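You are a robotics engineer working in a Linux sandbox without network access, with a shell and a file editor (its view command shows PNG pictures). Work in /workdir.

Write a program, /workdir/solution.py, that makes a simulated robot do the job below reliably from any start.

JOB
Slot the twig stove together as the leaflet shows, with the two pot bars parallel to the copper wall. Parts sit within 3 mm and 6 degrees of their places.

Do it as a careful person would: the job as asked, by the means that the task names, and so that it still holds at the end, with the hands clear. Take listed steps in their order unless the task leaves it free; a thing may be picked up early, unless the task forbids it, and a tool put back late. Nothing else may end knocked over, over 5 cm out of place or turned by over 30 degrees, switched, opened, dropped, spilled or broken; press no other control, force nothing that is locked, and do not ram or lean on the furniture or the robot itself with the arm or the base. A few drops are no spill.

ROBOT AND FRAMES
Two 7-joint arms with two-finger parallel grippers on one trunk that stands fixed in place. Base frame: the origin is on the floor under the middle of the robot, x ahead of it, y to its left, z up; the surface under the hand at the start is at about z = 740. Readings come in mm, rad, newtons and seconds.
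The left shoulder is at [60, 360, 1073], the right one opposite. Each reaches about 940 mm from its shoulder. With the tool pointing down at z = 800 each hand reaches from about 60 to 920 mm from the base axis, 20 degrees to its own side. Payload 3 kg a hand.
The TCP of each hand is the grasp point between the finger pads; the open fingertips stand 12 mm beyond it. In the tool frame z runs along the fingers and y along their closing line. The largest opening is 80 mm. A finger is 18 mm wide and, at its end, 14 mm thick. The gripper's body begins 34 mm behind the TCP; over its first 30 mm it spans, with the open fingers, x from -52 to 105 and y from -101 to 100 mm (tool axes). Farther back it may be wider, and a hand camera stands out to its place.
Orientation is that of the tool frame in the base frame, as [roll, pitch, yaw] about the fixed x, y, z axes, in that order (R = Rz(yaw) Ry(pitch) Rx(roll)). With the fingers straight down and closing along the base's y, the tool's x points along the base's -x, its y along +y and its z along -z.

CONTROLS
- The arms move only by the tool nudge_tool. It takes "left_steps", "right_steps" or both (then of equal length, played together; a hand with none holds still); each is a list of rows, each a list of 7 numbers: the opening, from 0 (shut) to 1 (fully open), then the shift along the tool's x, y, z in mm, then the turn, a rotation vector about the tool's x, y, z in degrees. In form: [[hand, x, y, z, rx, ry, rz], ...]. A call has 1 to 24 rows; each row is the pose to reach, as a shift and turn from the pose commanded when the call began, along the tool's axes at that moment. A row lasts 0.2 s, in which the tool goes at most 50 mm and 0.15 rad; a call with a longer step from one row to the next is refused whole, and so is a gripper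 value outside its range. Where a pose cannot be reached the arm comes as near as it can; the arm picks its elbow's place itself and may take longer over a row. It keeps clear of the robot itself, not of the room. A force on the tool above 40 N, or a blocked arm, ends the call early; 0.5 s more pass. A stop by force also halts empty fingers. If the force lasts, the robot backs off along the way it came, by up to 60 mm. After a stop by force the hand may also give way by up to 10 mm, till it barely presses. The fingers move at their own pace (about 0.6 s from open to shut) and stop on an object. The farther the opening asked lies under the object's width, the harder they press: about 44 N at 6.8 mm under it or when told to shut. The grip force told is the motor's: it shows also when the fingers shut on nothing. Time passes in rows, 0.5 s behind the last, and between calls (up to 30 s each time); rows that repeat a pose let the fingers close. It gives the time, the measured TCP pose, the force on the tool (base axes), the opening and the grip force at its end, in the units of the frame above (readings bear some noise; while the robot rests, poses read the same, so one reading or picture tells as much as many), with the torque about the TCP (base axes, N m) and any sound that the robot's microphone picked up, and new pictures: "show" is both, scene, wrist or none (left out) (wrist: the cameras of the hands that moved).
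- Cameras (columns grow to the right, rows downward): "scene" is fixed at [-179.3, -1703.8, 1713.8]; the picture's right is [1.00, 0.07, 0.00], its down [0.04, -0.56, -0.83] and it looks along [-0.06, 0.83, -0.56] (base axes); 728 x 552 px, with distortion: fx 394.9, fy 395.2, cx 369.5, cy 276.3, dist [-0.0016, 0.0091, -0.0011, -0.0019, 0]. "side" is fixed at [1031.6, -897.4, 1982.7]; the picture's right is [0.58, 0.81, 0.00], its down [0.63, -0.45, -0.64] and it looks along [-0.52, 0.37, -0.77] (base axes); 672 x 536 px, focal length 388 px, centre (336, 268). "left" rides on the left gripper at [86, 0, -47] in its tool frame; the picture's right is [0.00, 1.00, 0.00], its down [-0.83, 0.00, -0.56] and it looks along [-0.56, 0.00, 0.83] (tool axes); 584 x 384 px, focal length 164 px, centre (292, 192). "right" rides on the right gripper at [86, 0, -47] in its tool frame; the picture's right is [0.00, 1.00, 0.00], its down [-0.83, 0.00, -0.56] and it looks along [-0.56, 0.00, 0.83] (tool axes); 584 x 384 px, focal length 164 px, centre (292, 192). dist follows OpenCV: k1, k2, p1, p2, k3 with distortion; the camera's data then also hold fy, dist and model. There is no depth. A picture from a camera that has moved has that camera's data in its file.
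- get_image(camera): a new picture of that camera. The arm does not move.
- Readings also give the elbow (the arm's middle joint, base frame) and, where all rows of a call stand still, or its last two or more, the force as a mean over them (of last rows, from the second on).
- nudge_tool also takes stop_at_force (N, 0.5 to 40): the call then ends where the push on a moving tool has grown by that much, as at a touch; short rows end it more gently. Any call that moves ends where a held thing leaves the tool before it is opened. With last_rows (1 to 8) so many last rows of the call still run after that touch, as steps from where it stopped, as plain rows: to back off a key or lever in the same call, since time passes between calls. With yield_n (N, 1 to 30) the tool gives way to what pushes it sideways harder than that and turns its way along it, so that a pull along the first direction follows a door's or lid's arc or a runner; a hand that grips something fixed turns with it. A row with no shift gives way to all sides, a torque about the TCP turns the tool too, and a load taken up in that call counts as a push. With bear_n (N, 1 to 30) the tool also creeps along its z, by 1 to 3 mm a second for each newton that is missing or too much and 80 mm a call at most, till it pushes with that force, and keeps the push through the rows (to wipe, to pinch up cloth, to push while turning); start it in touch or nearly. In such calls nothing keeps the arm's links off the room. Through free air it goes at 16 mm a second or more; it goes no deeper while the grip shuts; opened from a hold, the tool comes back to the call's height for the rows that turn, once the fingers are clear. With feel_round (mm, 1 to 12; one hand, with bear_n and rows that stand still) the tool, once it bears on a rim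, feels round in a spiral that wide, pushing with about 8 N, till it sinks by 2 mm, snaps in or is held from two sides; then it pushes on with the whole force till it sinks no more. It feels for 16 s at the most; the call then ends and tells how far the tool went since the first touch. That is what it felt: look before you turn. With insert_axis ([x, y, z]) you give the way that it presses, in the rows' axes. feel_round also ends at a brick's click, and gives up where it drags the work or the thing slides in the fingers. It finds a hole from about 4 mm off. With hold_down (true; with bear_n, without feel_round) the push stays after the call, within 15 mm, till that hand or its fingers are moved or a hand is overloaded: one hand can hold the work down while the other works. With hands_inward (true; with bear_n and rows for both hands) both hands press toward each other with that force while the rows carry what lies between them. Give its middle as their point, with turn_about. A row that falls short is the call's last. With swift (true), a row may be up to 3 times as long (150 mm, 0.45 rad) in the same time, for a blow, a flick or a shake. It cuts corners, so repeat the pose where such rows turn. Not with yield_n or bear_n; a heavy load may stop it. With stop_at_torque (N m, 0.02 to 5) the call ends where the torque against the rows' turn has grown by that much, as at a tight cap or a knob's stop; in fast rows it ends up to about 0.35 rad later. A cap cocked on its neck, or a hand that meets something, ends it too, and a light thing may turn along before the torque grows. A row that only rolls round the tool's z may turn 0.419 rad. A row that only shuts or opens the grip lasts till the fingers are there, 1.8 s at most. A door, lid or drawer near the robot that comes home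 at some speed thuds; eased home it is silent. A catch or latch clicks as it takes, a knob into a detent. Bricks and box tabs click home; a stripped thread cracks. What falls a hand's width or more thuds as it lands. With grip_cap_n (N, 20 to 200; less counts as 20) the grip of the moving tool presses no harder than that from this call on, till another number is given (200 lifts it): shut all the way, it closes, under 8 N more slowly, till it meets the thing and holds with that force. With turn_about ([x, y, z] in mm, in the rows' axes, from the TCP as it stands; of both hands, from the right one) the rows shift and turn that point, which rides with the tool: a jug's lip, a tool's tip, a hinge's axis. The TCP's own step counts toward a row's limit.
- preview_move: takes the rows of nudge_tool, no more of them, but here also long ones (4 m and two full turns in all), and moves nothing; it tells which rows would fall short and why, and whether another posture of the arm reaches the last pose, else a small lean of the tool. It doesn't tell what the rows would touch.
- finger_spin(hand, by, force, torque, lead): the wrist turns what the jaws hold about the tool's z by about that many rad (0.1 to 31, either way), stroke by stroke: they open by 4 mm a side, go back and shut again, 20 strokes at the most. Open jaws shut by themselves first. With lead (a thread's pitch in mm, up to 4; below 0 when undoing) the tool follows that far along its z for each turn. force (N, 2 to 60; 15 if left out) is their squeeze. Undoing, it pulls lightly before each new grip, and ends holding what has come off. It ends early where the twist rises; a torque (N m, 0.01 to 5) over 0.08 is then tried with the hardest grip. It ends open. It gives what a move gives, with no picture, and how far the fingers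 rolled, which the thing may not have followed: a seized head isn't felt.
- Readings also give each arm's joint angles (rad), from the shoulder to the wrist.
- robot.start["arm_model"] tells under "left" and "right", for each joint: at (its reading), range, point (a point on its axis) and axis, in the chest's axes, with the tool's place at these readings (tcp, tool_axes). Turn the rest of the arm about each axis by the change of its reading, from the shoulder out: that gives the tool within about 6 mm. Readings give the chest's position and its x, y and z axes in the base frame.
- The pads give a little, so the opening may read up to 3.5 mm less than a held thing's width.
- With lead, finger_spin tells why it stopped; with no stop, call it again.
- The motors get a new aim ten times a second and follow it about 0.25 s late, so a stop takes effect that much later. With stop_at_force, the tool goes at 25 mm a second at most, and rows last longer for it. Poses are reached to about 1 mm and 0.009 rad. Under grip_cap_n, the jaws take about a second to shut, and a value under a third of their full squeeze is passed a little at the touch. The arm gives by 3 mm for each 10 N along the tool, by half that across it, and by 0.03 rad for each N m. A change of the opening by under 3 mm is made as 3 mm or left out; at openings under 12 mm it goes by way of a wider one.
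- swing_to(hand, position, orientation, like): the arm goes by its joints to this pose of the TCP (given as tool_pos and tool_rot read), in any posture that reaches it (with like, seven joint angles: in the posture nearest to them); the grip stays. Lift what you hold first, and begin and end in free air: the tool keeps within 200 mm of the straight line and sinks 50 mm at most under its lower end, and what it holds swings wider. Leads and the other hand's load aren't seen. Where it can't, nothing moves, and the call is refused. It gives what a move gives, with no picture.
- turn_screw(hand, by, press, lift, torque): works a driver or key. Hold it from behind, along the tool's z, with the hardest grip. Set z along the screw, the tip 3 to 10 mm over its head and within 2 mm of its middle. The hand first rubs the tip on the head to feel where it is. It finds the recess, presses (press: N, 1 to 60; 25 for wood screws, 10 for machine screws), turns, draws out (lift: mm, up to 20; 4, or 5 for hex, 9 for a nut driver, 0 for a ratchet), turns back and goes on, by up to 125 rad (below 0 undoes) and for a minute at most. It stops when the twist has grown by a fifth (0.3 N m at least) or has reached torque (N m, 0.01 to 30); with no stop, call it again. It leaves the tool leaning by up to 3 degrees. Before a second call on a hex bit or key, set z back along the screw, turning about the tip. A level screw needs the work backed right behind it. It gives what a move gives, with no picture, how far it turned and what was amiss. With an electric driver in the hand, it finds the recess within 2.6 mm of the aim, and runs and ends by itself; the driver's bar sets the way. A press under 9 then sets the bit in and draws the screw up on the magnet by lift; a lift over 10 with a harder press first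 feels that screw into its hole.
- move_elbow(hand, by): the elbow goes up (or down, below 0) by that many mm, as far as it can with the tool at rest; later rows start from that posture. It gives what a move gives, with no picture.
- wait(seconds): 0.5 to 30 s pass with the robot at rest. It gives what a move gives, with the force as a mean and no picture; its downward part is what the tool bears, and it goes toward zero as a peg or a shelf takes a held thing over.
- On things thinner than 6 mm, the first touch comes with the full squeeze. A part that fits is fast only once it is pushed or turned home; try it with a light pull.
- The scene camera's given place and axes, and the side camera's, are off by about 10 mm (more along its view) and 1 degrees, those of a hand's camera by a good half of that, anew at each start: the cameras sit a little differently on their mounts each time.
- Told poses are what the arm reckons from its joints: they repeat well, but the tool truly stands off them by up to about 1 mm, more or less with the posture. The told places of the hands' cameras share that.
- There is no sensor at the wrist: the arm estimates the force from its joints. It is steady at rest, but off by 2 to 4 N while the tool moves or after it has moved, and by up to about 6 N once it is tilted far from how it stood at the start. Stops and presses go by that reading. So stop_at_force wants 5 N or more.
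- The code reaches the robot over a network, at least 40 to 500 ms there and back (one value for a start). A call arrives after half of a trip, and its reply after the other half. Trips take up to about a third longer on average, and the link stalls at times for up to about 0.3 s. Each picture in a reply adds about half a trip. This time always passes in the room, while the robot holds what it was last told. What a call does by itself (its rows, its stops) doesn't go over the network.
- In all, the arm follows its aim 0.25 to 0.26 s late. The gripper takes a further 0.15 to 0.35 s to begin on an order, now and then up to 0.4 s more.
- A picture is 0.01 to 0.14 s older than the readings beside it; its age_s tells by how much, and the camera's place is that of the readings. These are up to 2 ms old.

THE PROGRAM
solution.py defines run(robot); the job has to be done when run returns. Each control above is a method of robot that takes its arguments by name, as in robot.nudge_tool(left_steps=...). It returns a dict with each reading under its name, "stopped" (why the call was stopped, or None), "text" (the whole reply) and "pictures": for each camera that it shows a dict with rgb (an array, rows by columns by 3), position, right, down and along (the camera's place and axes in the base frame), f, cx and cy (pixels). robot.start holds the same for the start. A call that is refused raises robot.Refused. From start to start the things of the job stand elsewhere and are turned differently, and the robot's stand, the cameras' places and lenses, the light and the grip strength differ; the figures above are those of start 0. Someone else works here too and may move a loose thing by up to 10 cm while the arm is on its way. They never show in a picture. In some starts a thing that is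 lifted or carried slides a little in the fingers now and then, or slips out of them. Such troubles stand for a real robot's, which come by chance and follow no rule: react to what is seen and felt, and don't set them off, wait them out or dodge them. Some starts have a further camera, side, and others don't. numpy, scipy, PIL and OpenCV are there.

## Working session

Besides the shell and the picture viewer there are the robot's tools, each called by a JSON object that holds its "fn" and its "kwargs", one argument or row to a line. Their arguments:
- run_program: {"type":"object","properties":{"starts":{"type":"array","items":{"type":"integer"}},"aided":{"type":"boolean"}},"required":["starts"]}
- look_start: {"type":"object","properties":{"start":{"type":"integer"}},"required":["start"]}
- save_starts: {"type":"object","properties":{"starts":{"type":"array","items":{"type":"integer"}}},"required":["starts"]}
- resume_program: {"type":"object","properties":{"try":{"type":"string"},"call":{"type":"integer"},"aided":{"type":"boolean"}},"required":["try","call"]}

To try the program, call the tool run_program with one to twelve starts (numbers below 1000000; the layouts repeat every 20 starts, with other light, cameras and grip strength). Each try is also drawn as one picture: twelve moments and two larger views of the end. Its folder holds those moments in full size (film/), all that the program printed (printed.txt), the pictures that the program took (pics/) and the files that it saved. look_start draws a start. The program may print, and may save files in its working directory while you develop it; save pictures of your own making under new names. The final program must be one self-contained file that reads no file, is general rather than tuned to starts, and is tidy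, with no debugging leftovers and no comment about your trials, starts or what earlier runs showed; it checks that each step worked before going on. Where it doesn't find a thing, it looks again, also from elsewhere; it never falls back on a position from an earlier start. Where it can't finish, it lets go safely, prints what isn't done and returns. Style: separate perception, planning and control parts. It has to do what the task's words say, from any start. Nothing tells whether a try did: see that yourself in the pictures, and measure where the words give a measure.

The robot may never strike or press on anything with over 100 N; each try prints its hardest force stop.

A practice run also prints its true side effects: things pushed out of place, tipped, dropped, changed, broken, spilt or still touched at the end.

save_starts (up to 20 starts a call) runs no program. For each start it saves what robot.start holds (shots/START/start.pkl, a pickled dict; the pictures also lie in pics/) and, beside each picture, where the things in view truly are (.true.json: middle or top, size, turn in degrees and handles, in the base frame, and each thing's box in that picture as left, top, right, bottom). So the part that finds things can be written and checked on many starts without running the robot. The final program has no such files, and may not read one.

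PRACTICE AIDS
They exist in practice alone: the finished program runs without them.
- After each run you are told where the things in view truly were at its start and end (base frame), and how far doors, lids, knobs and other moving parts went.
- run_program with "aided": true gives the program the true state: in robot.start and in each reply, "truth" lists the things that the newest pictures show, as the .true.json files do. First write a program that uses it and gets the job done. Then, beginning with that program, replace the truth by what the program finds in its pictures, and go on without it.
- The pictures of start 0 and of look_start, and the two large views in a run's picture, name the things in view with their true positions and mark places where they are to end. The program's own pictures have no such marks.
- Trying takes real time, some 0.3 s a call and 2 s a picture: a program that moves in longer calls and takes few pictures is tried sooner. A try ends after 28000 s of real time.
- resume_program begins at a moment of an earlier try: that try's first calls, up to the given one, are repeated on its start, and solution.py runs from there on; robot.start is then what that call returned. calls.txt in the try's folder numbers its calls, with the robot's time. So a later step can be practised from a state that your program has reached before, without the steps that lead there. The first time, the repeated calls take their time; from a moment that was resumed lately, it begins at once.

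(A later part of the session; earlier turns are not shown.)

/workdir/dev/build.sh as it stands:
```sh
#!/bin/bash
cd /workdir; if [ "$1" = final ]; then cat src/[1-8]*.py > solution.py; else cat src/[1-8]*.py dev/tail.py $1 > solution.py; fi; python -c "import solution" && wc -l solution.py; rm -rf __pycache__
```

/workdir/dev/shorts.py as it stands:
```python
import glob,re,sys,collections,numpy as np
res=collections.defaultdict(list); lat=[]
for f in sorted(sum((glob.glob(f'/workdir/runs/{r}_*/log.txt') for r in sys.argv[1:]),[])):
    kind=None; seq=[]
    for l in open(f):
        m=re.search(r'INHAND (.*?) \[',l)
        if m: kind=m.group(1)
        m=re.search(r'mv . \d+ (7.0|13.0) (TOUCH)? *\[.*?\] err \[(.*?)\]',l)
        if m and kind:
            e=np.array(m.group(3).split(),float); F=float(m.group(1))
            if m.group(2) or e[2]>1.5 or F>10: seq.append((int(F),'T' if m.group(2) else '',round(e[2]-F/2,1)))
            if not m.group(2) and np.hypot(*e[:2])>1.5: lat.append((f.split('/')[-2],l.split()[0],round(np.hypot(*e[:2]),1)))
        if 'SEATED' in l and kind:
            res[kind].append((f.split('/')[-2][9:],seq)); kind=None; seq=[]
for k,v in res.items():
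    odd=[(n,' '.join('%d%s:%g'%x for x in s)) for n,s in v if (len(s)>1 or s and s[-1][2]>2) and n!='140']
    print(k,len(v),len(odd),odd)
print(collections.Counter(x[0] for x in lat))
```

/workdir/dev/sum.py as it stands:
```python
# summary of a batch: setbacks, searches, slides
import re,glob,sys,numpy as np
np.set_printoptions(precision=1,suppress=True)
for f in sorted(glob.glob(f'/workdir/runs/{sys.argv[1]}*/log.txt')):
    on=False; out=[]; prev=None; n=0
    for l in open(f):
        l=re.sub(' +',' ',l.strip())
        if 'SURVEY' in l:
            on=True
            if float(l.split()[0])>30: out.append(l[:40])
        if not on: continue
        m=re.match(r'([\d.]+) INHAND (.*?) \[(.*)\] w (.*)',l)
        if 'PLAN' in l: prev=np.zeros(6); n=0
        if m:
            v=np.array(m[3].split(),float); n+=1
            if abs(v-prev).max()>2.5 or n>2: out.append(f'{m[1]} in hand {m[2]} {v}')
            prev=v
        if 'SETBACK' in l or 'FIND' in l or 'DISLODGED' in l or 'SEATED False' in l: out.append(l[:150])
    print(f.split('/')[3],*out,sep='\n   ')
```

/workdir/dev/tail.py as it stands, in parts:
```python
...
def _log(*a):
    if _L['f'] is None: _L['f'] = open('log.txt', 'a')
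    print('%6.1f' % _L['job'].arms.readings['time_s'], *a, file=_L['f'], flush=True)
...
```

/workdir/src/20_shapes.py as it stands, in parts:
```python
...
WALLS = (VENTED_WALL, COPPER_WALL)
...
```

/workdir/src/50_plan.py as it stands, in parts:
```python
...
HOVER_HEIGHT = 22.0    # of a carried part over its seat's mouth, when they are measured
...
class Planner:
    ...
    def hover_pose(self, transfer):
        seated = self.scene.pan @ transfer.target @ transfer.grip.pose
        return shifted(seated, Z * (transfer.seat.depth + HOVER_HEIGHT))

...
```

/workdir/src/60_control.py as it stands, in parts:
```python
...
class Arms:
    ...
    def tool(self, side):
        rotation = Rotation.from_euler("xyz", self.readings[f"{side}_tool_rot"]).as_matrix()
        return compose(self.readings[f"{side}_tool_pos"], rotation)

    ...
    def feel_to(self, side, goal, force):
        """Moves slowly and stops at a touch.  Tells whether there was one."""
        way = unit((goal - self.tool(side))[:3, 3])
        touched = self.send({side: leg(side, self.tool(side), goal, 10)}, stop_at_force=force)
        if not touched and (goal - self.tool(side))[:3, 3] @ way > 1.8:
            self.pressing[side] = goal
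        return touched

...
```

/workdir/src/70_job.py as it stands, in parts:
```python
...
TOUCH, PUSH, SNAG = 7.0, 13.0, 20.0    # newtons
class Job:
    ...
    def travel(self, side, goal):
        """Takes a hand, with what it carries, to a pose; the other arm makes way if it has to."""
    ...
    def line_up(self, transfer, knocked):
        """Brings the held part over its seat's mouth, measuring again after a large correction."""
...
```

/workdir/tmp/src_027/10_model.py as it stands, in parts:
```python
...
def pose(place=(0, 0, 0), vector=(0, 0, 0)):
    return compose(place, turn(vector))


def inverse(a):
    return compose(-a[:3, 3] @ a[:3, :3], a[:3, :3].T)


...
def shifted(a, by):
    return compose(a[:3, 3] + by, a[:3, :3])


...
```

```bash
cd /workdir && python dev/shorts.py 030 | cut -c1-700; cat > dev/exp13.py <<'EOF'


_n = []
_put = Job.put_in
def _jam(job, t):
    A, side = job.arms, t.side
    if t.part.shape in WALLS and t.part not in _n:
        _n.append(t.part)
        r = np.random.default_rng(int(abs(job.arms.robot.start['left_tool_pos'][0] * 1000)) + len(_n))
        job.travel(side, job.planner.hover_pose(t))
        seated = job.line_up(t, False)
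        wall = seated @ job.in_hand; back = inverse(job.in_hand)
        s, q = r.choice([-1, 1]), r.choice([-1, 1])
        edge = pose((s * 48, 0, 0))
        def at(h, along, roll, yaw):
            return shifted(wall, Z * h) @ pose(X * s * along) @ edge @ pose(vector=Z * q * yaw) @ pose(vector=Y * s * roll) @ inverse(edge) @ back
        A.feel_to(side, at(t.seat.depth + 3, 0, 4, 0), TOUCH)
        A.feel_to(side, at(t.seat.depth - 4.5, 0, 4, 0), TOUCH)
        A.feel_to(side, at(t.seat.depth - 4.5, 2.8, 4, 3), TOUCH)
        A.feel_to(side, at(t.seat.depth - 14, 2.8, 0, 3), TOUCH)
        for force in (TOUCH, PUSH):
            A.feel_to(side, at(-3, 2, 0, 3), force)
        short = A.tool(side)[2, 3] - seated[2, 3]
        _log('DROP jam', round(short), 0, np.zeros(3))
        if len(_n) % 2 and short < 50:
            return
        A.feel_to(side, shifted(A.tool(side), Z * max(8, t.seat.depth + HOVER_HEIGHT - short)), SNAG)
    _put(job, t)
Job.put_in = _jam
EOF
dev/build.sh dev/exp13.py
```

```text
fire basket 4 0 []
corner post 16 0 []
vented wall 12 7 [('141', '7T:82.4 7T:-0.2'), ('145', '7T:80.8 7T:0.3'), ('145', '7T:81.5 7T:-0.5'), ('145', '7T:80.9 7:0.2'), ('147', '7T:81.7 7:0.1'), ('147', '7T:80.9 7T:0.1'), ('147', '7T:81.9 7T:0')]
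copper wall 4 1 [('145', '7T:81.6 7T:0.5')]
top frame 4 0 []
pot bar 8 0 []
Counter({'030_start141': 1})
2096 solution.py
```

{"fn": "run_program", "kwargs": {
  "starts": [140,145,147],
  "aided": true
}}

```text
start 140: the program ran to its end; ended at 628 s after 359 calls; force stops 0; side effects: none; picture: runs/031_start140/film.png
truly, at the start (base frame, mm): black fire basket middle [612.0, 51.0, 766.0], turned -31.0 degrees; grooved corner post middle [634.0, -55.0, 805.0], turned -90.0 degrees; grooved corner post middle [634.0, -115.0, 805.0], turned -90.0 degrees; grooved corner post middle [634.0, -175.0, 805.0], turned -90.0 degrees; grooved corner post middle [634.0, -235.0, 805.0], turned -90.0 degrees; vented stove wall middle [640.0, 360.0, 790.0], turned -90.0 degrees; vented stove wall middle [705.0, 360.0, 790.0], turned -90.0 degrees; vented stove wall middle [770.0, 360.0, 790.0], turned -90.0 degrees; copper feed wall middle [834.0, 360.0, 790.0], turned -90.0 degrees; black top frame middle [779.0, -95.0, 758.0], turned -90.0 degrees; pot bar middle [779.0, -205.0, 761.0], turned 0.0 degrees; pot bar middle [779.0, -260.0, 761.0], turned 0.0 degrees; square ash pan middle [754.0, 80.0, 765.0], turned -90.0 degrees; twig stove board middle [729.0, 80.0, 751.0], turned -90.0 degrees
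truly, at the end (base frame, mm): black fire basket middle [751.0, 81.0, 778.0], turned -6.0 degrees; grooved corner post middle [805.0, 135.0, 817.0], turned 0.0 degrees; grooved corner post middle [697.0, 136.0, 817.0], turned 180.0 degrees; grooved corner post middle [696.0, 28.0, 817.0], turned -90.0 degrees; grooved corner post middle [804.0, 27.0, 817.0], turned 180.0 degrees; vented stove wall middle [804.0, 81.0, 822.0], turned -90.0 degrees; vented stove wall middle [750.0, 28.0, 822.0], turned 0.0 degrees; vented stove wall middle [750.0, 136.0, 822.0], turned -1.0 degrees; copper feed wall middle [696.0, 83.0, 822.0], turned -90.0 degrees; black top frame middle [750.0, 82.0, 873.0], turned -90.0 degrees; pot bar middle [773.0, 82.0, 879.0], turned 90.0 degrees; pot bar middle [729.0, 82.0, 879.0], turned 90.0 degrees
Setback: the vented wall is not seen in its place
Setback: the vented wall is not seen in its place
The stove is assembled.

start 145: the program ran to its end; ended at 657 s after 384 calls; force stops 0; side effects: none; picture: runs/031_start145/film.png
truly, at the start (base frame, mm): black fire basket middle [468.0, 182.0, 764.0], turned 103.0 degrees; grooved corner post middle [534.0, -55.0, 805.0], turned -90.0 degrees; grooved corner post middle [534.0, -115.0, 805.0], turned -90.0 degrees; grooved corner post middle [534.0, -175.0, 805.0], turned -90.0 degrees; grooved corner post middle [534.0, -235.0, 805.0], turned -90.0 degrees; vented stove wall middle [540.0, 360.0, 790.0], turned -90.0 degrees; vented stove wall middle [605.0, 360.0, 790.0], turned -90.0 degrees; vented stove wall middle [670.0, 360.0, 790.0], turned -90.0 degrees; copper feed wall middle [734.0, 360.0, 790.0], turned -90.0 degrees; black top frame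 middle [684.0, -73.0, 758.0], turned -179.0 degrees; pot bar middle [679.0, -205.0, 761.0], turned 0.0 degrees; pot bar middle [679.0, -260.0, 761.0], turned 0.0 degrees; square ash pan middle [654.0, 80.0, 765.0], turned -90.0 degrees; twig stove board middle [629.0, 80.0, 751.0], turned -90.0 degrees
truly, at the end (base frame, mm): black fire basket middle [678.0, 86.0, 778.0], turned 143.0 degrees; grooved corner post middle [733.0, 33.0, 817.0], turned -89.0 degrees; grooved corner post middle [625.0, 32.0, 817.0], turned -89.0 degrees; grooved corner post middle [623.0, 139.0, 817.0], turned -89.0 degrees; grooved corner post middle [731.0, 141.0, 817.0], turned -179.0 degrees; vented stove wall middle [677.0, 140.0, 822.0], turned 0.0 degrees; vented stove wall middle [678.0, 32.0, 822.0], turned 1.0 degrees; vented stove wall middle [732.0, 87.0, 822.0], turned -89.0 degrees; copper feed wall middle [624.0, 85.0, 822.0], turned -89.0 degrees; black top frame middle [678.0, 86.0, 873.0], turned -90.0 degrees; pot bar middle [700.0, 87.0, 879.0], turned 90.0 degrees; pot bar middle [656.0, 86.0, 879.0], turned 90.0 degrees
Setback: the vented wall is not seen in its place
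Setback: the left arm fell short of its aim
Setback: the stove is not seen where it was
Setback: the vented wall is not seen in its place
The stove is assembled.

start 147: the program ran to its end; ended at 663 s after 382 calls; force stops 0; side effects: none; picture: runs/031_start147/film.png
truly, at the start (base frame, mm): black fire basket middle [524.0, -70.0, 765.0], turned -132.0 degrees; grooved corner post middle [584.0, -155.0, 805.0], turned -90.0 degrees; grooved corner post middle [584.0, -215.0, 805.0], turned -90.0 degrees; grooved corner post middle [584.0, -275.0, 805.0], turned -90.0 degrees; grooved corner post middle [584.0, -335.0, 805.0], turned -90.0 degrees; vented stove wall middle [590.0, 260.0, 790.0], turned -90.0 degrees; vented stove wall middle [655.0, 260.0, 790.0], turned -90.0 degrees; vented stove wall middle [720.0, 260.0, 790.0], turned -90.0 degrees; copper feed wall middle [784.0, 260.0, 790.0], turned -90.0 degrees; black top frame middle [729.0, -195.0, 758.0], turned -90.0 degrees; pot bar middle [729.0, -305.0, 761.0], turned 0.0 degrees; pot bar middle [729.0, -360.0, 761.0], turned 0.0 degrees; square ash pan middle [704.0, -20.0, 765.0], turned -90.0 degrees; twig stove board middle [679.0, -20.0, 751.0], turned -90.0 degrees
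truly, at the end (base frame, mm): black fire basket middle [730.0, -55.0, 778.0], turned -179.0 degrees; grooved corner post middle [779.0, -114.0, 817.0], turned -95.0 degrees; grooved corner post middle [671.0, -104.0, 817.0], turned -95.0 degrees; grooved corner post middle [681.0, 3.0, 817.0], turned -95.0 degrees; grooved corner post middle [788.0, -6.0, 817.0], turned 175.0 degrees; vented stove wall middle [783.0, -60.0, 822.0], turned -95.0 degrees; vented stove wall middle [734.0, -2.0, 822.0], turned -5.0 degrees; vented stove wall middle [724.0, -109.0, 822.0], turned -5.0 degrees; copper feed wall middle [676.0, -50.0, 822.0], turned -95.0 degrees; black top frame middle [729.0, -56.0, 872.0], turned -95.0 degrees; pot bar middle [751.0, -57.0, 879.0], turned 85.0 degrees; pot bar middle [707.0, -53.0, 878.0], turned 85.0 degrees
Setback: the vented wall is not seen in its place
Setback: the stove is not seen where it was
Setback: the stove is not seen where it was
Setback: the vented wall is not seen in its place
The stove is assembled.
```

```bash
cd /workdir && for s in 145 147; do grep -n -E "DROP|SETBACK|FIND|PLAN v|PLAN co.. wall" runs/031_start$s/log.txt | cut -c1-150; done; grep -n -B14 -m1 "stove is not seen" runs/031_start147/log.txt | sed 's/ j \[.*//' | grep -v "fit stove"| cut -c1-150
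```

```text
167: 177.8 PLAN vented wall ('left', 0, array([669.26, 360.06, 749.33,   0.01,  -0.01, -90.01]), array([-0., -0., -0.]))
194: 209.9 DROP jam 8 0 [0. 0. 0.]
203: 214.9 SETBACK in check the vented wall is not seen in its place
221: 232.4 FIND vented wall True [711.23  77.58 790.28   1.62  -1.09 -93.33]
223: 232.4 PLAN vented wall ('left', 0, array([711.23,  77.58, 790.28,   1.62,  -1.09, -93.33]), array([-0., -0., -0.]))
238: 260.0 SETBACK in follow the left arm fell short of its aim
252: 289.9 SETBACK in aim the stove is not seen where it was
276: 315.9 PLAN vented wall ('left', 0, array([604.26, 360.07, 749.32,   0.01,  -0.01, -90.01]), array([-0., -0., -0.]))
298: 347.1 DROP jam 12 0 [0. 0. 0.]
317: 365.7 PLAN vented wall ('left', 0, array([539.26, 360.08, 749.3 ,   0.01,  -0.01, -90.01]), array([-0., -0., -0.]))
345: 399.9 DROP jam 11 0 [0. 0. 0.]
354: 404.8 SETBACK in check the vented wall is not seen in its place
373: 428.8 FIND vented wall True [676.07 130.38 792.66   0.05   0.15   3.83]
375: 428.8 PLAN vented wall ('left', 0, array([676.07, 130.38, 792.66,   0.05,   0.15,   3.83]), array([-0., -0.,  0.]))
432: 499.5 DROP jam 10 0 [0. 0. 0.]
166: 171.3 PLAN vented wall ('left', 20, array([589.23, 260.  , 749.01,   0.01,  -0.01, -90.04]), array([-0., -0., -0.]))
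188: 201.2 DROP jam 10 0 [0. 0. 0.]
197: 205.8 SETBACK in check the vented wall is not seen in its place
215: 228.6 FIND vented wall True [757.59 -20.56 787.65  -0.36  -1.17 -87.99]
217: 228.6 PLAN vented wall ('right', 20, array([757.59, -20.56, 787.65,  -1.18,   0.36,  92.  ]), array([ 0., -0.,  0.]))
240: 266.6 SETBACK in aim the stove is not seen where it was
260: 292.6 PLAN vented wall ('left', 10, array([719.23, 259.91, 749.03,   0.01,  -0.01, -90.04]), array([-0., -0., -0.]))
282: 322.9 DROP jam 9 0 [0. 0. 0.]
300: 359.1 SETBACK in aim the stove is not seen where it was
321: 383.1 PLAN vented wall ('left', 10, array([654.23, 259.95, 749.02,   0.01,  -0.01, -90.04]), array([-0., -0., -0.]))
344: 415.2 DROP jam 12 0 [0. 0. 0.]
353: 419.9 SETBACK in check the vented wall is not seen in its place
371: 442.3 FIND vented wall True [737.96  -7.16 793.04  -0.21   1.34  -1.53]
373: 442.3 PLAN vented wall ('left', 10, array([737.96,  -7.16, 793.04,  -0.21,   1.34,  -1.53]), array([-0.,  0.,  0.]))
427: 516.7 DROP jam 11 0 [0. 0. 0.]
226- 241.7   mv r 3   [756.3 -22.1 861.2] err [-0.6 -0.2  0.2] 0.4 w 1.9 F [-3.7, -1.7, 1.6]
227- 243.0   mv r 2 20.0  [756.1 -21.9 874.4] err [-0.2  0.2 -4.8] 0.7 w 2.2 F [-3.0, -1.0, -16.3]
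228- 245.4   mv r 9   [758.1 -19.5 956.6] err [ 0.55  0.01 -0.41] 0.4 w 1.9 F [0.4, -0.3, -0.1]
229- 245.4 views 28
230- 245.4     fit board 0.88/196  | stove 0.34/482 [ 9.36  5.1  -0.06 -0.07  0.02 -0.52] tools 0.4/0.04 0.1/0.04
231- 251.3   mv r 24   [ 520.2 -420.  1020.5] err [0.2  0.06 0.5 ] 0.2 w 1.9 F [-0.5, -0.1, -1.0]
232- 256.2   mv l 19   [704.9  64.8 920.6] err [ 0.58 -0.57 -0.27] 0.0 w 79.7 F [-0.9, -0.1, 1.8]
233- 256.2 views 29
234- 261.4   mv l 22   [681.7  -6.7 921.4] err [-0.52  0.11  0.53] 0.2 w 79.7 F [-1.1, -0.5, 1.2]
235- 261.4 views 30
236- 266.6   mv l 22   [682.1 -31.  921.3] err [0.11 0.58 0.43] 0.2 w 79.7 F [-1.3, 0.6, 0.4]
237- 266.6 views 31
238- 266.6     fit board 0.85/351  | stove 0.31/882 [ 7.28 -6.33 -0.06 -0.05  0.05 -2.77] tools 0.1/0.08 0.6/0.10 0.6/0.14
240: 266.6 SETBACK in aim the stove is not seen where it was
```

```bash
cd /workdir && dev/build.sh
```

```text
2067 solution.py
```

{"fn": "run_program", "kwargs": {
  "starts": [148,149,150,151,152,153,154,155,156,157,158,161],
  "aided": true
}}

```text
start 148: the program ran to its end; ended at 469 s after 264 calls; force stops 0; side effects: none; picture: runs/032_start148/film.png
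truly, at the start (base frame, mm): black fire basket middle [486.0, 201.0, 766.0], turned -33.0 degrees; grooved corner post middle [534.0, -55.0, 805.0], turned -90.0 degrees; grooved corner post middle [534.0, -115.0, 805.0], turned -90.0 degrees; grooved corner post middle [534.0, -175.0, 805.0], turned -90.0 degrees; grooved corner post middle [534.0, -235.0, 805.0], turned -90.0 degrees; vented stove wall middle [540.0, 360.0, 790.0], turned -90.0 degrees; vented stove wall middle [605.0, 360.0, 790.0], turned -90.0 degrees; vented stove wall middle [670.0, 360.0, 790.0], turned -90.0 degrees; copper feed wall middle [734.0, 360.0, 790.0], turned -90.0 degrees; black top frame middle [655.0, -98.0, 758.0], turned 48.0 degrees; pot bar middle [679.0, -205.0, 761.0], turned 0.0 degrees; pot bar middle [679.0, -260.0, 761.0], turned 0.0 degrees; square ash pan middle [654.0, 80.0, 765.0], turned -90.0 degrees; twig stove board middle [629.0, 80.0, 751.0], turned -90.0 degrees
truly, at the end (base frame, mm): black fire basket middle [655.0, 80.0, 778.0], turned -17.0 degrees; grooved corner post middle [708.0, 26.0, 817.0], turned -90.0 degrees; grooved corner post middle [600.0, 26.0, 817.0], turned -90.0 degrees; grooved corner post middle [600.0, 134.0, 817.0], turned -90.0 degrees; grooved corner post middle [708.0, 134.0, 817.0], turned -180.0 degrees; vented stove wall middle [654.0, 134.0, 822.0], turned 0.0 degrees; vented stove wall middle [654.0, 26.0, 822.0], turned 0.0 degrees; vented stove wall middle [708.0, 80.0, 822.0], turned -90.0 degrees; copper feed wall middle [600.0, 80.0, 822.0], turned -90.0 degrees; black top frame middle [654.0, 81.0, 873.0], turned 90.0 degrees; pot bar middle [677.0, 81.0, 879.0], turned 90.0 degrees; pot bar middle [633.0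, 80.0, 879.0], turned 90.0 degrees
The stove is assembled.

start 149: the program ran to its end; ended at 444 s after 265 calls; force stops 0; side effects: none; picture: runs/032_start149/film.png
truly, at the start (base frame, mm): black fire basket middle [525.0, 6.0, 766.0], turned 84.0 degrees; grooved corner post middle [584.0, -205.0, 805.0], turned -90.0 degrees; grooved corner post middle [584.0, -265.0, 805.0], turned -90.0 degrees; grooved corner post middle [584.0, -325.0, 805.0], turned -90.0 degrees; grooved corner post middle [584.0, -385.0, 805.0], turned -90.0 degrees; vented stove wall middle [590.0, 210.0, 790.0], turned -90.0 degrees; vented stove wall middle [655.0, 210.0, 790.0], turned -90.0 degrees; vented stove wall middle [720.0, 210.0, 790.0], turned -90.0 degrees; copper feed wall middle [784.0, 210.0, 790.0], turned -90.0 degrees; black top frame middle [729.0, -245.0, 758.0], turned -90.0 degrees; pot bar middle [729.0, -355.0, 761.0], turned 0.0 degrees; pot bar middle [729.0, -410.0, 761.0], turned 0.0 degrees; twig stove board middle [679.0, -70.0, 751.0], turned -90.0 degrees; square ash pan middle [704.0, -70.0, 765.0], turned -90.0 degrees
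truly, at the end (base frame, mm): black fire basket middle [704.0, -69.0, 778.0], turned 169.0 degrees; grooved corner post middle [758.0, -124.0, 817.0], turned -90.0 degrees; grooved corner post middle [650.0, -124.0, 817.0], turned -90.0 degrees; grooved corner post middle [650.0, -15.0, 817.0], turned -90.0 degrees; grooved corner post middle [758.0, -15.0, 817.0], turned -180.0 degrees; vented stove wall middle [704.0, -16.0, 822.0], turned 0.0 degrees; vented stove wall middle [758.0, -70.0, 822.0], turned -90.0 degrees; vented stove wall middle [704.0, -124.0, 822.0], turned 0.0 degrees; copper feed wall middle [650.0, -69.0, 822.0], turned -90.0 degrees; black top frame middle [703.0, -70.0, 872.0], turned -90.0 degrees; pot bar middle [726.0, -69.0, 878.0], turned 90.0 degrees; pot bar middle [681.0, -70.0, 878.0], turned 90.0 degrees
The stove is assembled.

start 150: the program ran to its end; ended at 490 s after 265 calls; force stops 0; side effects: none; picture: runs/032_start150/film.png
truly, at the start (base frame, mm): black fire basket middle [676.0, 195.0, 766.0], turned -172.0 degrees; grooved corner post middle [584.0, -105.0, 805.0], turned -90.0 degrees; grooved corner post middle [584.0, -165.0, 805.0], turned -90.0 degrees; grooved corner post middle [584.0, -225.0, 805.0], turned -90.0 degrees; grooved corner post middle [584.0, -285.0, 805.0], turned -90.0 degrees; vented stove wall middle [590.0, 310.0, 790.0], turned -90.0 degrees; vented stove wall middle [655.0, 310.0, 790.0], turned -90.0 degrees; vented stove wall middle [720.0, 310.0, 790.0], turned -90.0 degrees; copper feed wall middle [784.0, 310.0, 790.0], turned -90.0 degrees; black top frame middle [729.0, -145.0, 758.0], turned -90.0 degrees; pot bar middle [729.0, -255.0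, 761.0], turned 0.0 degrees; pot bar middle [729.0, -310.0, 761.0], turned 0.0 degrees; square ash pan middle [704.0, 30.0, 765.0], turned -90.0 degrees; twig stove board middle [679.0, 30.0, 751.0], turned -90.0 degrees
truly, at the end (base frame, mm): black fire basket middle [703.0, 30.0, 778.0], turned -81.0 degrees; grooved corner post middle [650.0, 84.0, 817.0], turned -90.0 degrees; grooved corner post middle [650.0, -24.0, 817.0], turned -90.0 degrees; grooved corner post middle [758.0, 84.0, 817.0], turned -180.0 degrees; grooved corner post middle [758.0, -24.0, 817.0], turned -180.0 degrees; vented stove wall middle [703.0, 84.0, 822.0], turned 0.0 degrees; vented stove wall middle [758.0, 30.0, 822.0], turned -90.0 degrees; vented stove wall middle [704.0, -24.0, 822.0], turned 0.0 degrees; copper feed wall middle [650.0, 31.0, 822.0], turned -90.0 degrees; black top frame middle [704.0, 30.0, 873.0], turned -90.0 degrees; pot bar middle [726.0, 31.0, 879.0], turned 90.0 degrees; pot bar middle [682.0, 30.0, 879.0], turned 90.0 degrees
The stove is assembled.

start 151: the program ran to its end; ended at 438 s after 268 calls; force stops 0; side effects: none; picture: runs/032_start151/film.png
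truly, at the start (base frame, mm): black fire basket middle [590.0, 164.0, 766.0], turned -71.0 degrees; grooved corner post middle [634.0, -105.0, 805.0], turned -90.0 degrees; grooved corner post middle [634.0, -165.0, 805.0], turned -90.0 degrees; grooved corner post middle [634.0, -225.0, 805.0], turned -90.0 degrees; grooved corner post middle [634.0, -285.0, 805.0], turned -90.0 degrees; vented stove wall middle [640.0, 310.0, 790.0], turned -90.0 degrees; vented stove wall middle [705.0, 310.0, 790.0], turned -90.0 degrees; vented stove wall middle [770.0, 310.0, 790.0], turned -90.0 degrees; copper feed wall middle [834.0, 310.0, 790.0], turned -90.0 degrees; black top frame middle [806.0, -146.0, 758.0], turned 99.0 degrees; pot bar middle [779.0, -255.0, 761.0], turned 0.0 degrees; pot bar middle [779.0, -310.0, 761.0], turned 0.0 degrees; square ash pan middle [754.0, 30.0, 765.0], turned -90.0 degrees; twig stove board middle [729.0, 30.0, 751.0], turned -90.0 degrees
truly, at the end (base frame, mm): black fire basket middle [754.0, 30.0, 778.0], turned 77.0 degrees; grooved corner post middle [808.0, 84.0, 817.0], turned 0.0 degrees; grooved corner post middle [700.0, 84.0, 817.0], turned 180.0 degrees; grooved corner post middle [700.0, -24.0, 817.0], turned -90.0 degrees; grooved corner post middle [808.0, -24.0, 817.0], turned 180.0 degrees; vented stove wall middle [808.0, 31.0, 822.0], turned -90.0 degrees; vented stove wall middle [754.0, -24.0, 822.0], turned 0.0 degrees; vented stove wall middle [753.0, 84.0, 822.0], turned 0.0 degrees; copper feed wall middle [700.0, 31.0, 822.0], turned -90.0 degrees; black top frame middle [753.0, 30.0, 873.0], turned 90.0 degrees; pot bar middle [776.0, 31.0, 879.0], turned 90.0 degrees; pot bar middle [731.0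, 31.0, 879.0], turned 90.0 degrees
The stove is assembled.

start 152: the program ran to its end; ended at 588 s after 332 calls; force stops 0; side effects: none; picture: runs/032_start152/film.png
truly, at the start (base frame, mm): black fire basket middle [610.0, 61.0, 766.0], turned -122.0 degrees; grooved corner post middle [634.0, -55.0, 805.0], turned -90.0 degrees; grooved corner post middle [634.0, -115.0, 805.0], turned -90.0 degrees; grooved corner post middle [634.0, -175.0, 805.0], turned -90.0 degrees; grooved corner post middle [634.0, -235.0, 805.0], turned -90.0 degrees; vented stove wall middle [640.0, 360.0, 790.0], turned -90.0 degrees; vented stove wall middle [705.0, 360.0, 790.0], turned -90.0 degrees; vented stove wall middle [770.0, 360.0, 790.0], turned -90.0 degrees; copper feed wall middle [834.0, 360.0, 790.0], turned -90.0 degrees; black top frame middle [779.0, -95.0, 758.0], turned -90.0 degrees; pot bar middle [779.0, -205.0, 761.0], turned 0.0 degrees; pot bar middle [779.0, -260.0, 761.0], turned 0.0 degrees; square ash pan middle [754.0, 80.0, 765.0], turned -90.0 degrees; twig stove board middle [729.0, 80.0, 751.0], turned -90.0 degrees
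truly, at the end (base frame, mm): black fire basket middle [755.0, 81.0, 778.0], turned -107.0 degrees; grooved corner post middle [808.0, 134.0, 817.0], turned 0.0 degrees; grooved corner post middle [700.0, 26.0, 817.0], turned -90.0 degrees; grooved corner post middle [700.0, 135.0, 817.0], turned 180.0 degrees; grooved corner post middle [808.0, 26.0, 817.0], turned 180.0 degrees; vented stove wall middle [808.0, 80.0, 822.0], turned -90.0 degrees; vented stove wall middle [754.0, 26.0, 822.0], turned 0.0 degrees; vented stove wall middle [754.0, 135.0, 822.0], turned 0.0 degrees; copper feed wall middle [700.0, 81.0, 822.0], turned -90.0 degrees; black top frame middle [754.0, 81.0, 873.0], turned -90.0 degrees; pot bar middle [775.0, 80.0, 879.0], turned 90.0 degrees; pot bar middle [732.0, 80.0, 879.0], turned 90.0 degrees
Setback: stopped in row 4 (right hand): the held thing left the tool; the commanded pose is now the measured one
Setback: stopped in row 4 (right hand): the held thing left the tool; the commanded pose is now the measured one
Setback: stopped in row 2 (right hand): the held thing left the tool; the commanded pose is now the measured one
The stove is assembled.

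start 153: the program ran to its end; ended at 506 s after 266 calls; force stops 0; side effects: none; picture: runs/032_start153/film.png
truly, at the start (base frame, mm): black fire basket middle [678.0, 123.0, 766.0], turned 124.0 degrees; grooved corner post middle [534.0, -155.0, 805.0], turned -90.0 degrees; grooved corner post middle [534.0, -215.0, 805.0], turned -90.0 degrees; grooved corner post middle [534.0, -275.0, 805.0], turned -90.0 degrees; grooved corner post middle [534.0, -335.0, 805.0], turned -90.0 degrees; vented stove wall middle [540.0, 260.0, 790.0], turned -90.0 degrees; vented stove wall middle [605.0, 260.0, 790.0], turned -90.0 degrees; vented stove wall middle [670.0, 260.0, 790.0], turned -90.0 degrees; copper feed wall middle [734.0, 260.0, 790.0], turned -90.0 degrees; black top frame middle [679.0, -195.0, 758.0], turned -90.0 degrees; pot bar middle [679.0, -305.0, 761.0], turned 0.0 degrees; pot bar middle [679.0, -360.0, 761.0], turned 0.0 degrees; twig stove board middle [629.0, -20.0, 751.0], turned -90.0 degrees; square ash pan middle [654.0, -20.0, 765.0], turned -90.0 degrees
truly, at the end (base frame, mm): black fire basket middle [654.0, -20.0, 778.0], turned -126.0 degrees; grooved corner post middle [708.0, -74.0, 817.0], turned -90.0 degrees; grooved corner post middle [708.0, 34.0, 817.0], turned -90.0 degrees; grooved corner post middle [600.0, -74.0, 817.0], turned -90.0 degrees; grooved corner post middle [600.0, 34.0, 817.0], turned -90.0 degrees; vented stove wall middle [654.0, 34.0, 822.0], turned 0.0 degrees; vented stove wall middle [654.0, -73.0, 822.0], turned 0.0 degrees; vented stove wall middle [708.0, -20.0, 822.0], turned -90.0 degrees; copper feed wall middle [600.0, -19.0, 822.0], turned -90.0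 degrees; black top frame middle [653.0, -19.0, 872.0], turned -90.0 degrees; pot bar middle [676.0, -19.0, 878.0], turned 90.0 degrees; pot bar middle [631.0, -19.0, 878.0], turned 90.0 degrees
The stove is assembled.

start 154: the program ran to its end; ended at 533 s after 276 calls; force stops 0; side effects: none; picture: runs/032_start154/film.png
truly, at the start (base frame, mm): black fire basket middle [600.0, 294.0, 766.0], turned -45.0 degrees; grooved corner post middle [534.0, -5.0, 805.0], turned -90.0 degrees; grooved corner post middle [534.0, -65.0, 805.0], turned -90.0 degrees; grooved corner post middle [534.0, -125.0, 805.0], turned -90.0 degrees; grooved corner post middle [534.0, -185.0, 805.0], turned -90.0 degrees; vented stove wall middle [540.0, 410.0, 790.0], turned -90.0 degrees; vented stove wall middle [605.0, 410.0, 790.0], turned -90.0 degrees; vented stove wall middle [670.0, 410.0, 790.0], turned -90.0 degrees; copper feed wall middle [734.0, 410.0, 790.0], turned -90.0 degrees; black top frame middle [679.0, -45.0, 758.0], turned -90.0 degrees; pot bar middle [679.0, -155.0, 761.0], turned 0.0 degrees; pot bar middle [679.0, -210.0, 761.0], turned 0.0 degrees; square ash pan middle [654.0, 130.0, 765.0], turned -90.0 degrees; twig stove board middle [629.0, 130.0, 751.0], turned -90.0 degrees
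truly, at the end (base frame, mm): black fire basket middle [654.0, 130.0, 778.0], turned 22.0 degrees; grooved corner post middle [708.0, 76.0, 817.0], turned 90.0 degrees; grooved corner post middle [708.0, 184.0, 817.0], turned -90.0 degrees; grooved corner post middle [600.0, 76.0, 817.0], turned -90.0 degrees; grooved corner post middle [600.0, 184.0, 817.0], turned -90.0 degrees; vented stove wall middle [654.0, 184.0, 822.0], turned 0.0 degrees; vented stove wall middle [654.0, 77.0, 822.0], turned 0.0 degrees; vented stove wall middle [708.0, 130.0, 822.0], turned -90.0 degrees; copper feed wall middle [600.0, 130.0, 822.0], turned -90.0 degrees; black top frame middle [653.0, 131.0, 873.0], turned -90.0 degrees; pot bar middle [675.0, 131.0, 879.0], turned -90.0 degrees; pot bar middle [631.0, 130.0, 878.0], turned 90.0 degrees
The stove is assembled.

start 155: the program ran to its end; ended at 498 s after 262 calls; force stops 0; side effects: none; picture: runs/032_start155/film.png
truly, at the start (base frame, mm): black fire basket middle [423.0, 120.0, 765.0], turned -18.0 degrees; grooved corner post middle [484.0, -5.0, 805.0], turned -90.0 degrees; grooved corner post middle [484.0, -65.0, 805.0], turned -90.0 degrees; grooved corner post middle [484.0, -125.0, 805.0], turned -90.0 degrees; grooved corner post middle [484.0, -185.0, 805.0], turned -90.0 degrees; vented stove wall middle [490.0, 410.0, 790.0], turned -90.0 degrees; vented stove wall middle [555.0, 410.0, 790.0], turned -90.0 degrees; vented stove wall middle [620.0, 410.0, 790.0], turned -90.0 degrees; copper feed wall middle [684.0, 410.0, 790.0], turned -90.0 degrees; black top frame middle [592.0, -60.0, 758.0], turned -79.0 degrees; pot bar middle [629.0, -155.0, 761.0], turned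 0.0 degrees; pot bar middle [629.0, -210.0, 761.0], turned 0.0 degrees; square ash pan middle [604.0, 130.0, 765.0], turned -90.0 degrees; twig stove board middle [579.0, 130.0, 751.0], turned -90.0 degrees
truly, at the end (base frame, mm): black fire basket middle [603.0, 130.0, 778.0], turned 3.0 degrees; grooved corner post middle [658.0, 184.0, 817.0], turned -90.0 degrees; grooved corner post middle [658.0, 76.0, 817.0], turned -90.0 degrees; grooved corner post middle [550.0, 76.0, 817.0], turned -90.0 degrees; grooved corner post middle [550.0, 184.0, 817.0], turned -90.0 degrees; vented stove wall middle [604.0, 184.0, 822.0], turned 0.0 degrees; vented stove wall middle [604.0, 76.0, 822.0], turned 0.0 degrees; vented stove wall middle [658.0, 130.0, 822.0], turned -90.0 degrees; copper feed wall middle [550.0, 131.0, 822.0], turned -90.0 degrees; black top frame middle [603.0, 130.0, 872.0], turned -90.0 degrees; pot bar middle [625.0, 130.0, 878.0], turned 90.0 degrees; pot bar middle [581.0, 130.0, 878.0], turned 90.0 degrees; teal pack towel middle [615.0, -612.0, 761.0], its own corners [[711.0, -531.0, 741.0], [686.0, -605.0, 741.0], [575.0, -714.0, 758.0], [632.0, -541.0, 747.0]], 22% lying open
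The stove is assembled.

start 156: the program ran to its end; ended at 443 s after 270 calls; force stops 0; side effects: none; picture: runs/032_start156/film.png
truly, at the start (base frame, mm): black fire basket middle [617.0, 136.0, 766.0], turned -86.0 degrees; grooved corner post middle [634.0, -105.0, 805.0], turned -90.0 degrees; grooved corner post middle [634.0, -165.0, 805.0], turned -90.0 degrees; grooved corner post middle [634.0, -225.0, 805.0], turned -90.0 degrees; grooved corner post middle [634.0, -285.0, 805.0], turned -90.0 degrees; vented stove wall middle [640.0, 310.0, 790.0], turned -90.0 degrees; vented stove wall middle [705.0, 310.0, 790.0], turned -90.0 degrees; vented stove wall middle [770.0, 310.0, 790.0], turned -90.0 degrees; copper feed wall middle [834.0, 310.0, 790.0], turned -90.0 degrees; black top frame middle [779.0, -145.0, 758.0], turned -90.0 degrees; pot bar middle [779.0, -255.0, 761.0], turned 0.0 degrees; pot bar middle [779.0, -310.0, 761.0], turned 0.0 degrees; twig stove board middle [729.0, 30.0, 751.0], turned -90.0 degrees; square ash pan middle [754.0, 30.0, 765.0], turned -90.0 degrees
truly, at the end (base frame, mm): black fire basket middle [754.0, 30.0, 778.0], turned 29.0 degrees; grooved corner post middle [808.0, 85.0, 817.0], turned 0.0 degrees; grooved corner post middle [700.0, 84.0, 817.0], turned 180.0 degrees; grooved corner post middle [700.0, -24.0, 817.0], turned -90.0 degrees; grooved corner post middle [808.0, -24.0, 817.0], turned -180.0 degrees; vented stove wall middle [808.0, 30.0, 822.0], turned -90.0 degrees; vented stove wall middle [754.0, -24.0, 822.0], turned 0.0 degrees; vented stove wall middle [754.0, 85.0, 822.0], turned 0.0 degrees; copper feed wall middle [700.0, 30.0, 822.0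], turned -90.0 degrees; black top frame middle [753.0, 30.0, 872.0], turned -90.0 degrees; pot bar middle [776.0, 31.0, 878.0], turned 90.0 degrees; pot bar middle [731.0, 31.0, 878.0], turned 90.0 degrees
The stove is assembled.

start 157: the program ran to its end; ended at 545 s after 269 calls; force stops 0; side effects: none; picture: runs/032_start157/film.png
truly, at the start (base frame, mm): black fire basket middle [574.0, 118.0, 765.0], turned -90.0 degrees; grooved corner post middle [634.0, -55.0, 805.0], turned -90.0 degrees; grooved corner post middle [634.0, -115.0, 805.0], turned -90.0 degrees; grooved corner post middle [634.0, -175.0, 805.0], turned -90.0 degrees; grooved corner post middle [634.0, -235.0, 805.0], turned -90.0 degrees; vented stove wall middle [640.0, 360.0, 790.0], turned -90.0 degrees; vented stove wall middle [705.0, 360.0, 790.0], turned -90.0 degrees; vented stove wall middle [770.0, 360.0, 790.0], turned -90.0 degrees; copper feed wall middle [834.0, 360.0, 790.0], turned -90.0 degrees; black top frame middle [770.0, -96.0, 758.0], turned -64.0 degrees; pot bar middle [779.0, -205.0, 761.0], turned 0.0 degrees; pot bar middle [779.0, -260.0, 761.0], turned 0.0 degrees; twig stove board middle [729.0, 80.0, 751.0], turned -90.0 degrees; square ash pan middle [754.0, 80.0, 765.0], turned -90.0 degrees
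truly, at the end (base frame, mm): black fire basket middle [754.0, 80.0, 778.0], turned 150.0 degrees; grooved corner post middle [808.0, 134.0, 817.0], turned 0.0 degrees; grooved corner post middle [700.0, 135.0, 817.0], turned 180.0 degrees; grooved corner post middle [700.0, 26.0, 817.0], turned -90.0 degrees; grooved corner post middle [808.0, 26.0, 817.0], turned 180.0 degrees; vented stove wall middle [754.0, 26.0, 822.0], turned 0.0 degrees; vented stove wall middle [753.0, 134.0, 822.0], turned 0.0 degrees; vented stove wall middle [808.0, 80.0, 822.0], turned -90.0 degrees; copper feed wall middle [700.0, 81.0, 822.0], turned -90.0 degrees; black top frame middle [753.0, 80.0, 872.0], turned -90.0 degrees; pot bar middle [775.0, 81.0, 879.0], turned 90.0 degrees; pot bar middle [732.0, 80.0, 878.0], turned 90.0 degrees
The stove is assembled.

start 158: the program ran to its end; ended at 449 s after 270 calls; force stops 0; side effects: none; picture: runs/032_start158/film.png
truly, at the start (base frame, mm): black fire basket middle [590.0, -118.0, 766.0], turned 85.0 degrees; grooved corner post middle [634.0, -205.0, 805.0], turned -90.0 degrees; grooved corner post middle [634.0, -265.0, 805.0], turned -90.0 degrees; grooved corner post middle [634.0, -325.0, 805.0], turned -90.0 degrees; grooved corner post middle [634.0, -385.0, 805.0], turned -90.0 degrees; vented stove wall middle [640.0, 210.0, 790.0], turned -90.0 degrees; vented stove wall middle [705.0, 210.0, 790.0], turned -90.0 degrees; vented stove wall middle [770.0, 210.0, 790.0], turned -90.0 degrees; copper feed wall middle [834.0, 210.0, 790.0], turned -90.0 degrees; black top frame middle [807.0, -259.0, 758.0], turned -88.0 degrees; pot bar middle [779.0, -355.0, 761.0], turned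 0.0 degrees; pot bar middle [779.0, -410.0, 761.0], turned 0.0 degrees
truly, at the end (base frame, mm): black fire basket middle [753.0, -70.0, 778.0], turned 112.0 degrees; grooved corner post middle [700.0, -16.0, 817.0], turned -90.0 degrees; grooved corner post middle [700.0, -124.0, 817.0], turned -90.0 degrees; grooved corner post middle [808.0, -16.0, 817.0], turned 180.0 degrees; grooved corner post middle [808.0, -124.0, 817.0], turned 180.0 degrees; vented stove wall middle [808.0, -71.0, 822.0], turned -90.0 degrees; vented stove wall middle [754.0, -125.0, 822.0], turned 0.0 degrees; vented stove wall middle [754.0, -16.0, 822.0], turned 0.0 degrees; copper feed wall middle [700.0, -71.0, 822.0], turned -90.0 degrees; black top frame middle [753.0, -70.0, 873.0], turned -90.0 degrees; pot bar middle [775.0, -70.0, 879.0], turned 90.0 degrees; pot bar middle [732.0, -70.0, 879.0], turned 90.0 degrees
The stove is assembled.

start 161: the program ran to its end; ended at 659 s after 329 calls; force stops 0; side effects: none; picture: runs/032_start161/film.png
truly, at the start (base frame, mm): black fire basket middle [834.0, 222.0, 766.0], turned -121.0 degrees; grooved corner post middle [684.0, -55.0, 805.0], turned -90.0 degrees; grooved corner post middle [684.0, -115.0, 805.0], turned -90.0 degrees; grooved corner post middle [684.0, -175.0, 805.0], turned -90.0 degrees; grooved corner post middle [684.0, -235.0, 805.0], turned -90.0 degrees; vented stove wall middle [690.0, 360.0, 790.0], turned -90.0 degrees; vented stove wall middle [755.0, 360.0, 790.0], turned -90.0 degrees; vented stove wall middle [820.0, 360.0, 790.0], turned -90.0 degrees; copper feed wall middle [884.0, 360.0, 790.0], turned -90.0 degrees; black top frame middle [849.0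, -103.0, 758.0], turned -172.0 degrees; pot bar middle [829.0, -205.0, 761.0], turned 0.0 degrees; pot bar middle [829.0, -260.0, 761.0], turned 0.0 degrees; twig stove board middle [779.0, 80.0, 751.0], turned -90.0 degrees; square ash pan middle [804.0, 80.0, 765.0], turned -90.0 degrees
truly, at the end (base frame, mm): black fire basket middle [762.0, 79.0, 778.0], turned -146.0 degrees; grooved corner post middle [815.0, 133.0, 817.0], turned -89.0 degrees; grooved corner post middle [707.0, 131.0, 817.0], turned -179.0 degrees; grooved corner post middle [709.0, 23.0, 817.0], turned -89.0 degrees; grooved corner post middle [817.0, 26.0, 817.0], turned -179.0 degrees; vented stove wall middle [816.0, 80.0, 822.0], turned -88.0 degrees; vented stove wall middle [763.0, 24.0, 822.0], turned 1.0 degrees; vented stove wall middle [760.0, 132.0, 822.0], turned 1.0 degrees; copper feed wall middle [708.0, 78.0, 822.0], turned -89.0 degrees; black top frame middle [761.0, 79.0, 872.0], turned 92.0 degrees; pot bar middle [784.0, 79.0, 878.0], turned 91.0 degrees; pot bar middle [739.0, 79.0, 878.0], turned 91.0 degrees
Setback: the left arm fell short of its aim
Setback: stopped in row 2 (right hand): the held thing left the tool; the commanded pose is now the measured one
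The stove is assembled.
```

```bash
cd /workdir && ls && cp -r src tmp/src_032 && python dev/sum.py 032 | tail -40 && wc -l src/*
```

```text
dev
pics
runs
shots
solution.py
src
start0
tmp
032_start148
   281.9 in hand vented wall [ 0.2  0.1 -2.7 -0.1 -0.3 -0.1]
   394.5 in hand pot bar [ 0.  -0.   3.   0.3 -0.6  0.1]
032_start149
032_start150
032_start151
   266.3 in hand vented wall [-2.9  0.1 -0.3  0.   0.9 -0. ]
032_start152
   75.9 SETBACK in send stopped in row 4 (right hand): the held thing left the tool; the commanded pose is now the measured one
   105.9 FIND corner post True [ 633.82 -235.12 747.02 -0.18 0.26 0.49]
   105.9 SEATED False corner post [-173.44 -260.13 -14.05 -0.18 0.26 0.45]
   201.5 SETBACK in send stopped in row 4 (right hand): the held thing left the tool; the commanded pose is now the measured one
   229.4 FIND corner post True [ 633.64 -175.34 748.84 -0.13 0.2 -0.2 ]
   229.4 SEATED False corner post [ -66.1 -200.44 -12.22 -0.13 0.2 -0.3 ]
   506.2 SETBACK in send stopped in row 2 (right hand): the held thing left the tool; the commanded pose is now the measured one
   528.9 FIND pot bar True [ 777.7 -259.24 749.21 0.95 0.07 0.09]
   528.9 SEATED False pot bar [ 337.76 46.3 -117.36 -0.8 0.69 -89.89]
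032_start153
   427.3 in hand pot bar [-0.6 -0.2  5.9 -0.1  0.2  0. ]
032_start154
032_start155
032_start156
   371.7 in hand pot bar [ 0.7 -0.1  3.2 -0.1 -0.4 -0.2]
032_start157
032_start158
032_start161
   150.2 in hand corner post [ 1.4  0.1 17.1 -0.2  0.2  0.2]
   369.7 SETBACK in follow the left arm fell short of its aim
   390.9 FIND copper wall True [880.38 360.05 756.44 11.88 -12.14 -88.89]
   390.9 SEATED False copper wall [-281.08 178.85 -24.58 15.31 -0.36 -0.94]
   420.0 in hand copper wall [-2.5  0.1 -0.8 -0.1  1.1  0. ]
   480.3 in hand top frame [0.2 0.2 6.7 1.5 2.5 0.6]
   517.5 SETBACK in send stopped in row 2 (right hand): the held thing left the tool; the commanded pose is now the measured one
   542.9 FIND pot bar True [ 828.84 -204.35 749.12 1.27 0.05 0.18]
   542.9 SEATED False pot bar [ 281.61 39.11 -117.4 0.96 1.04 89.53]
  176 src/10_model.py
  313 src/20_shapes.py
  269 src/30_vision.py
  366 src/40_scene.py
  433 src/50_plan.py
   94 src/60_control.py
  355 src/70_job.py
 2006 total
```

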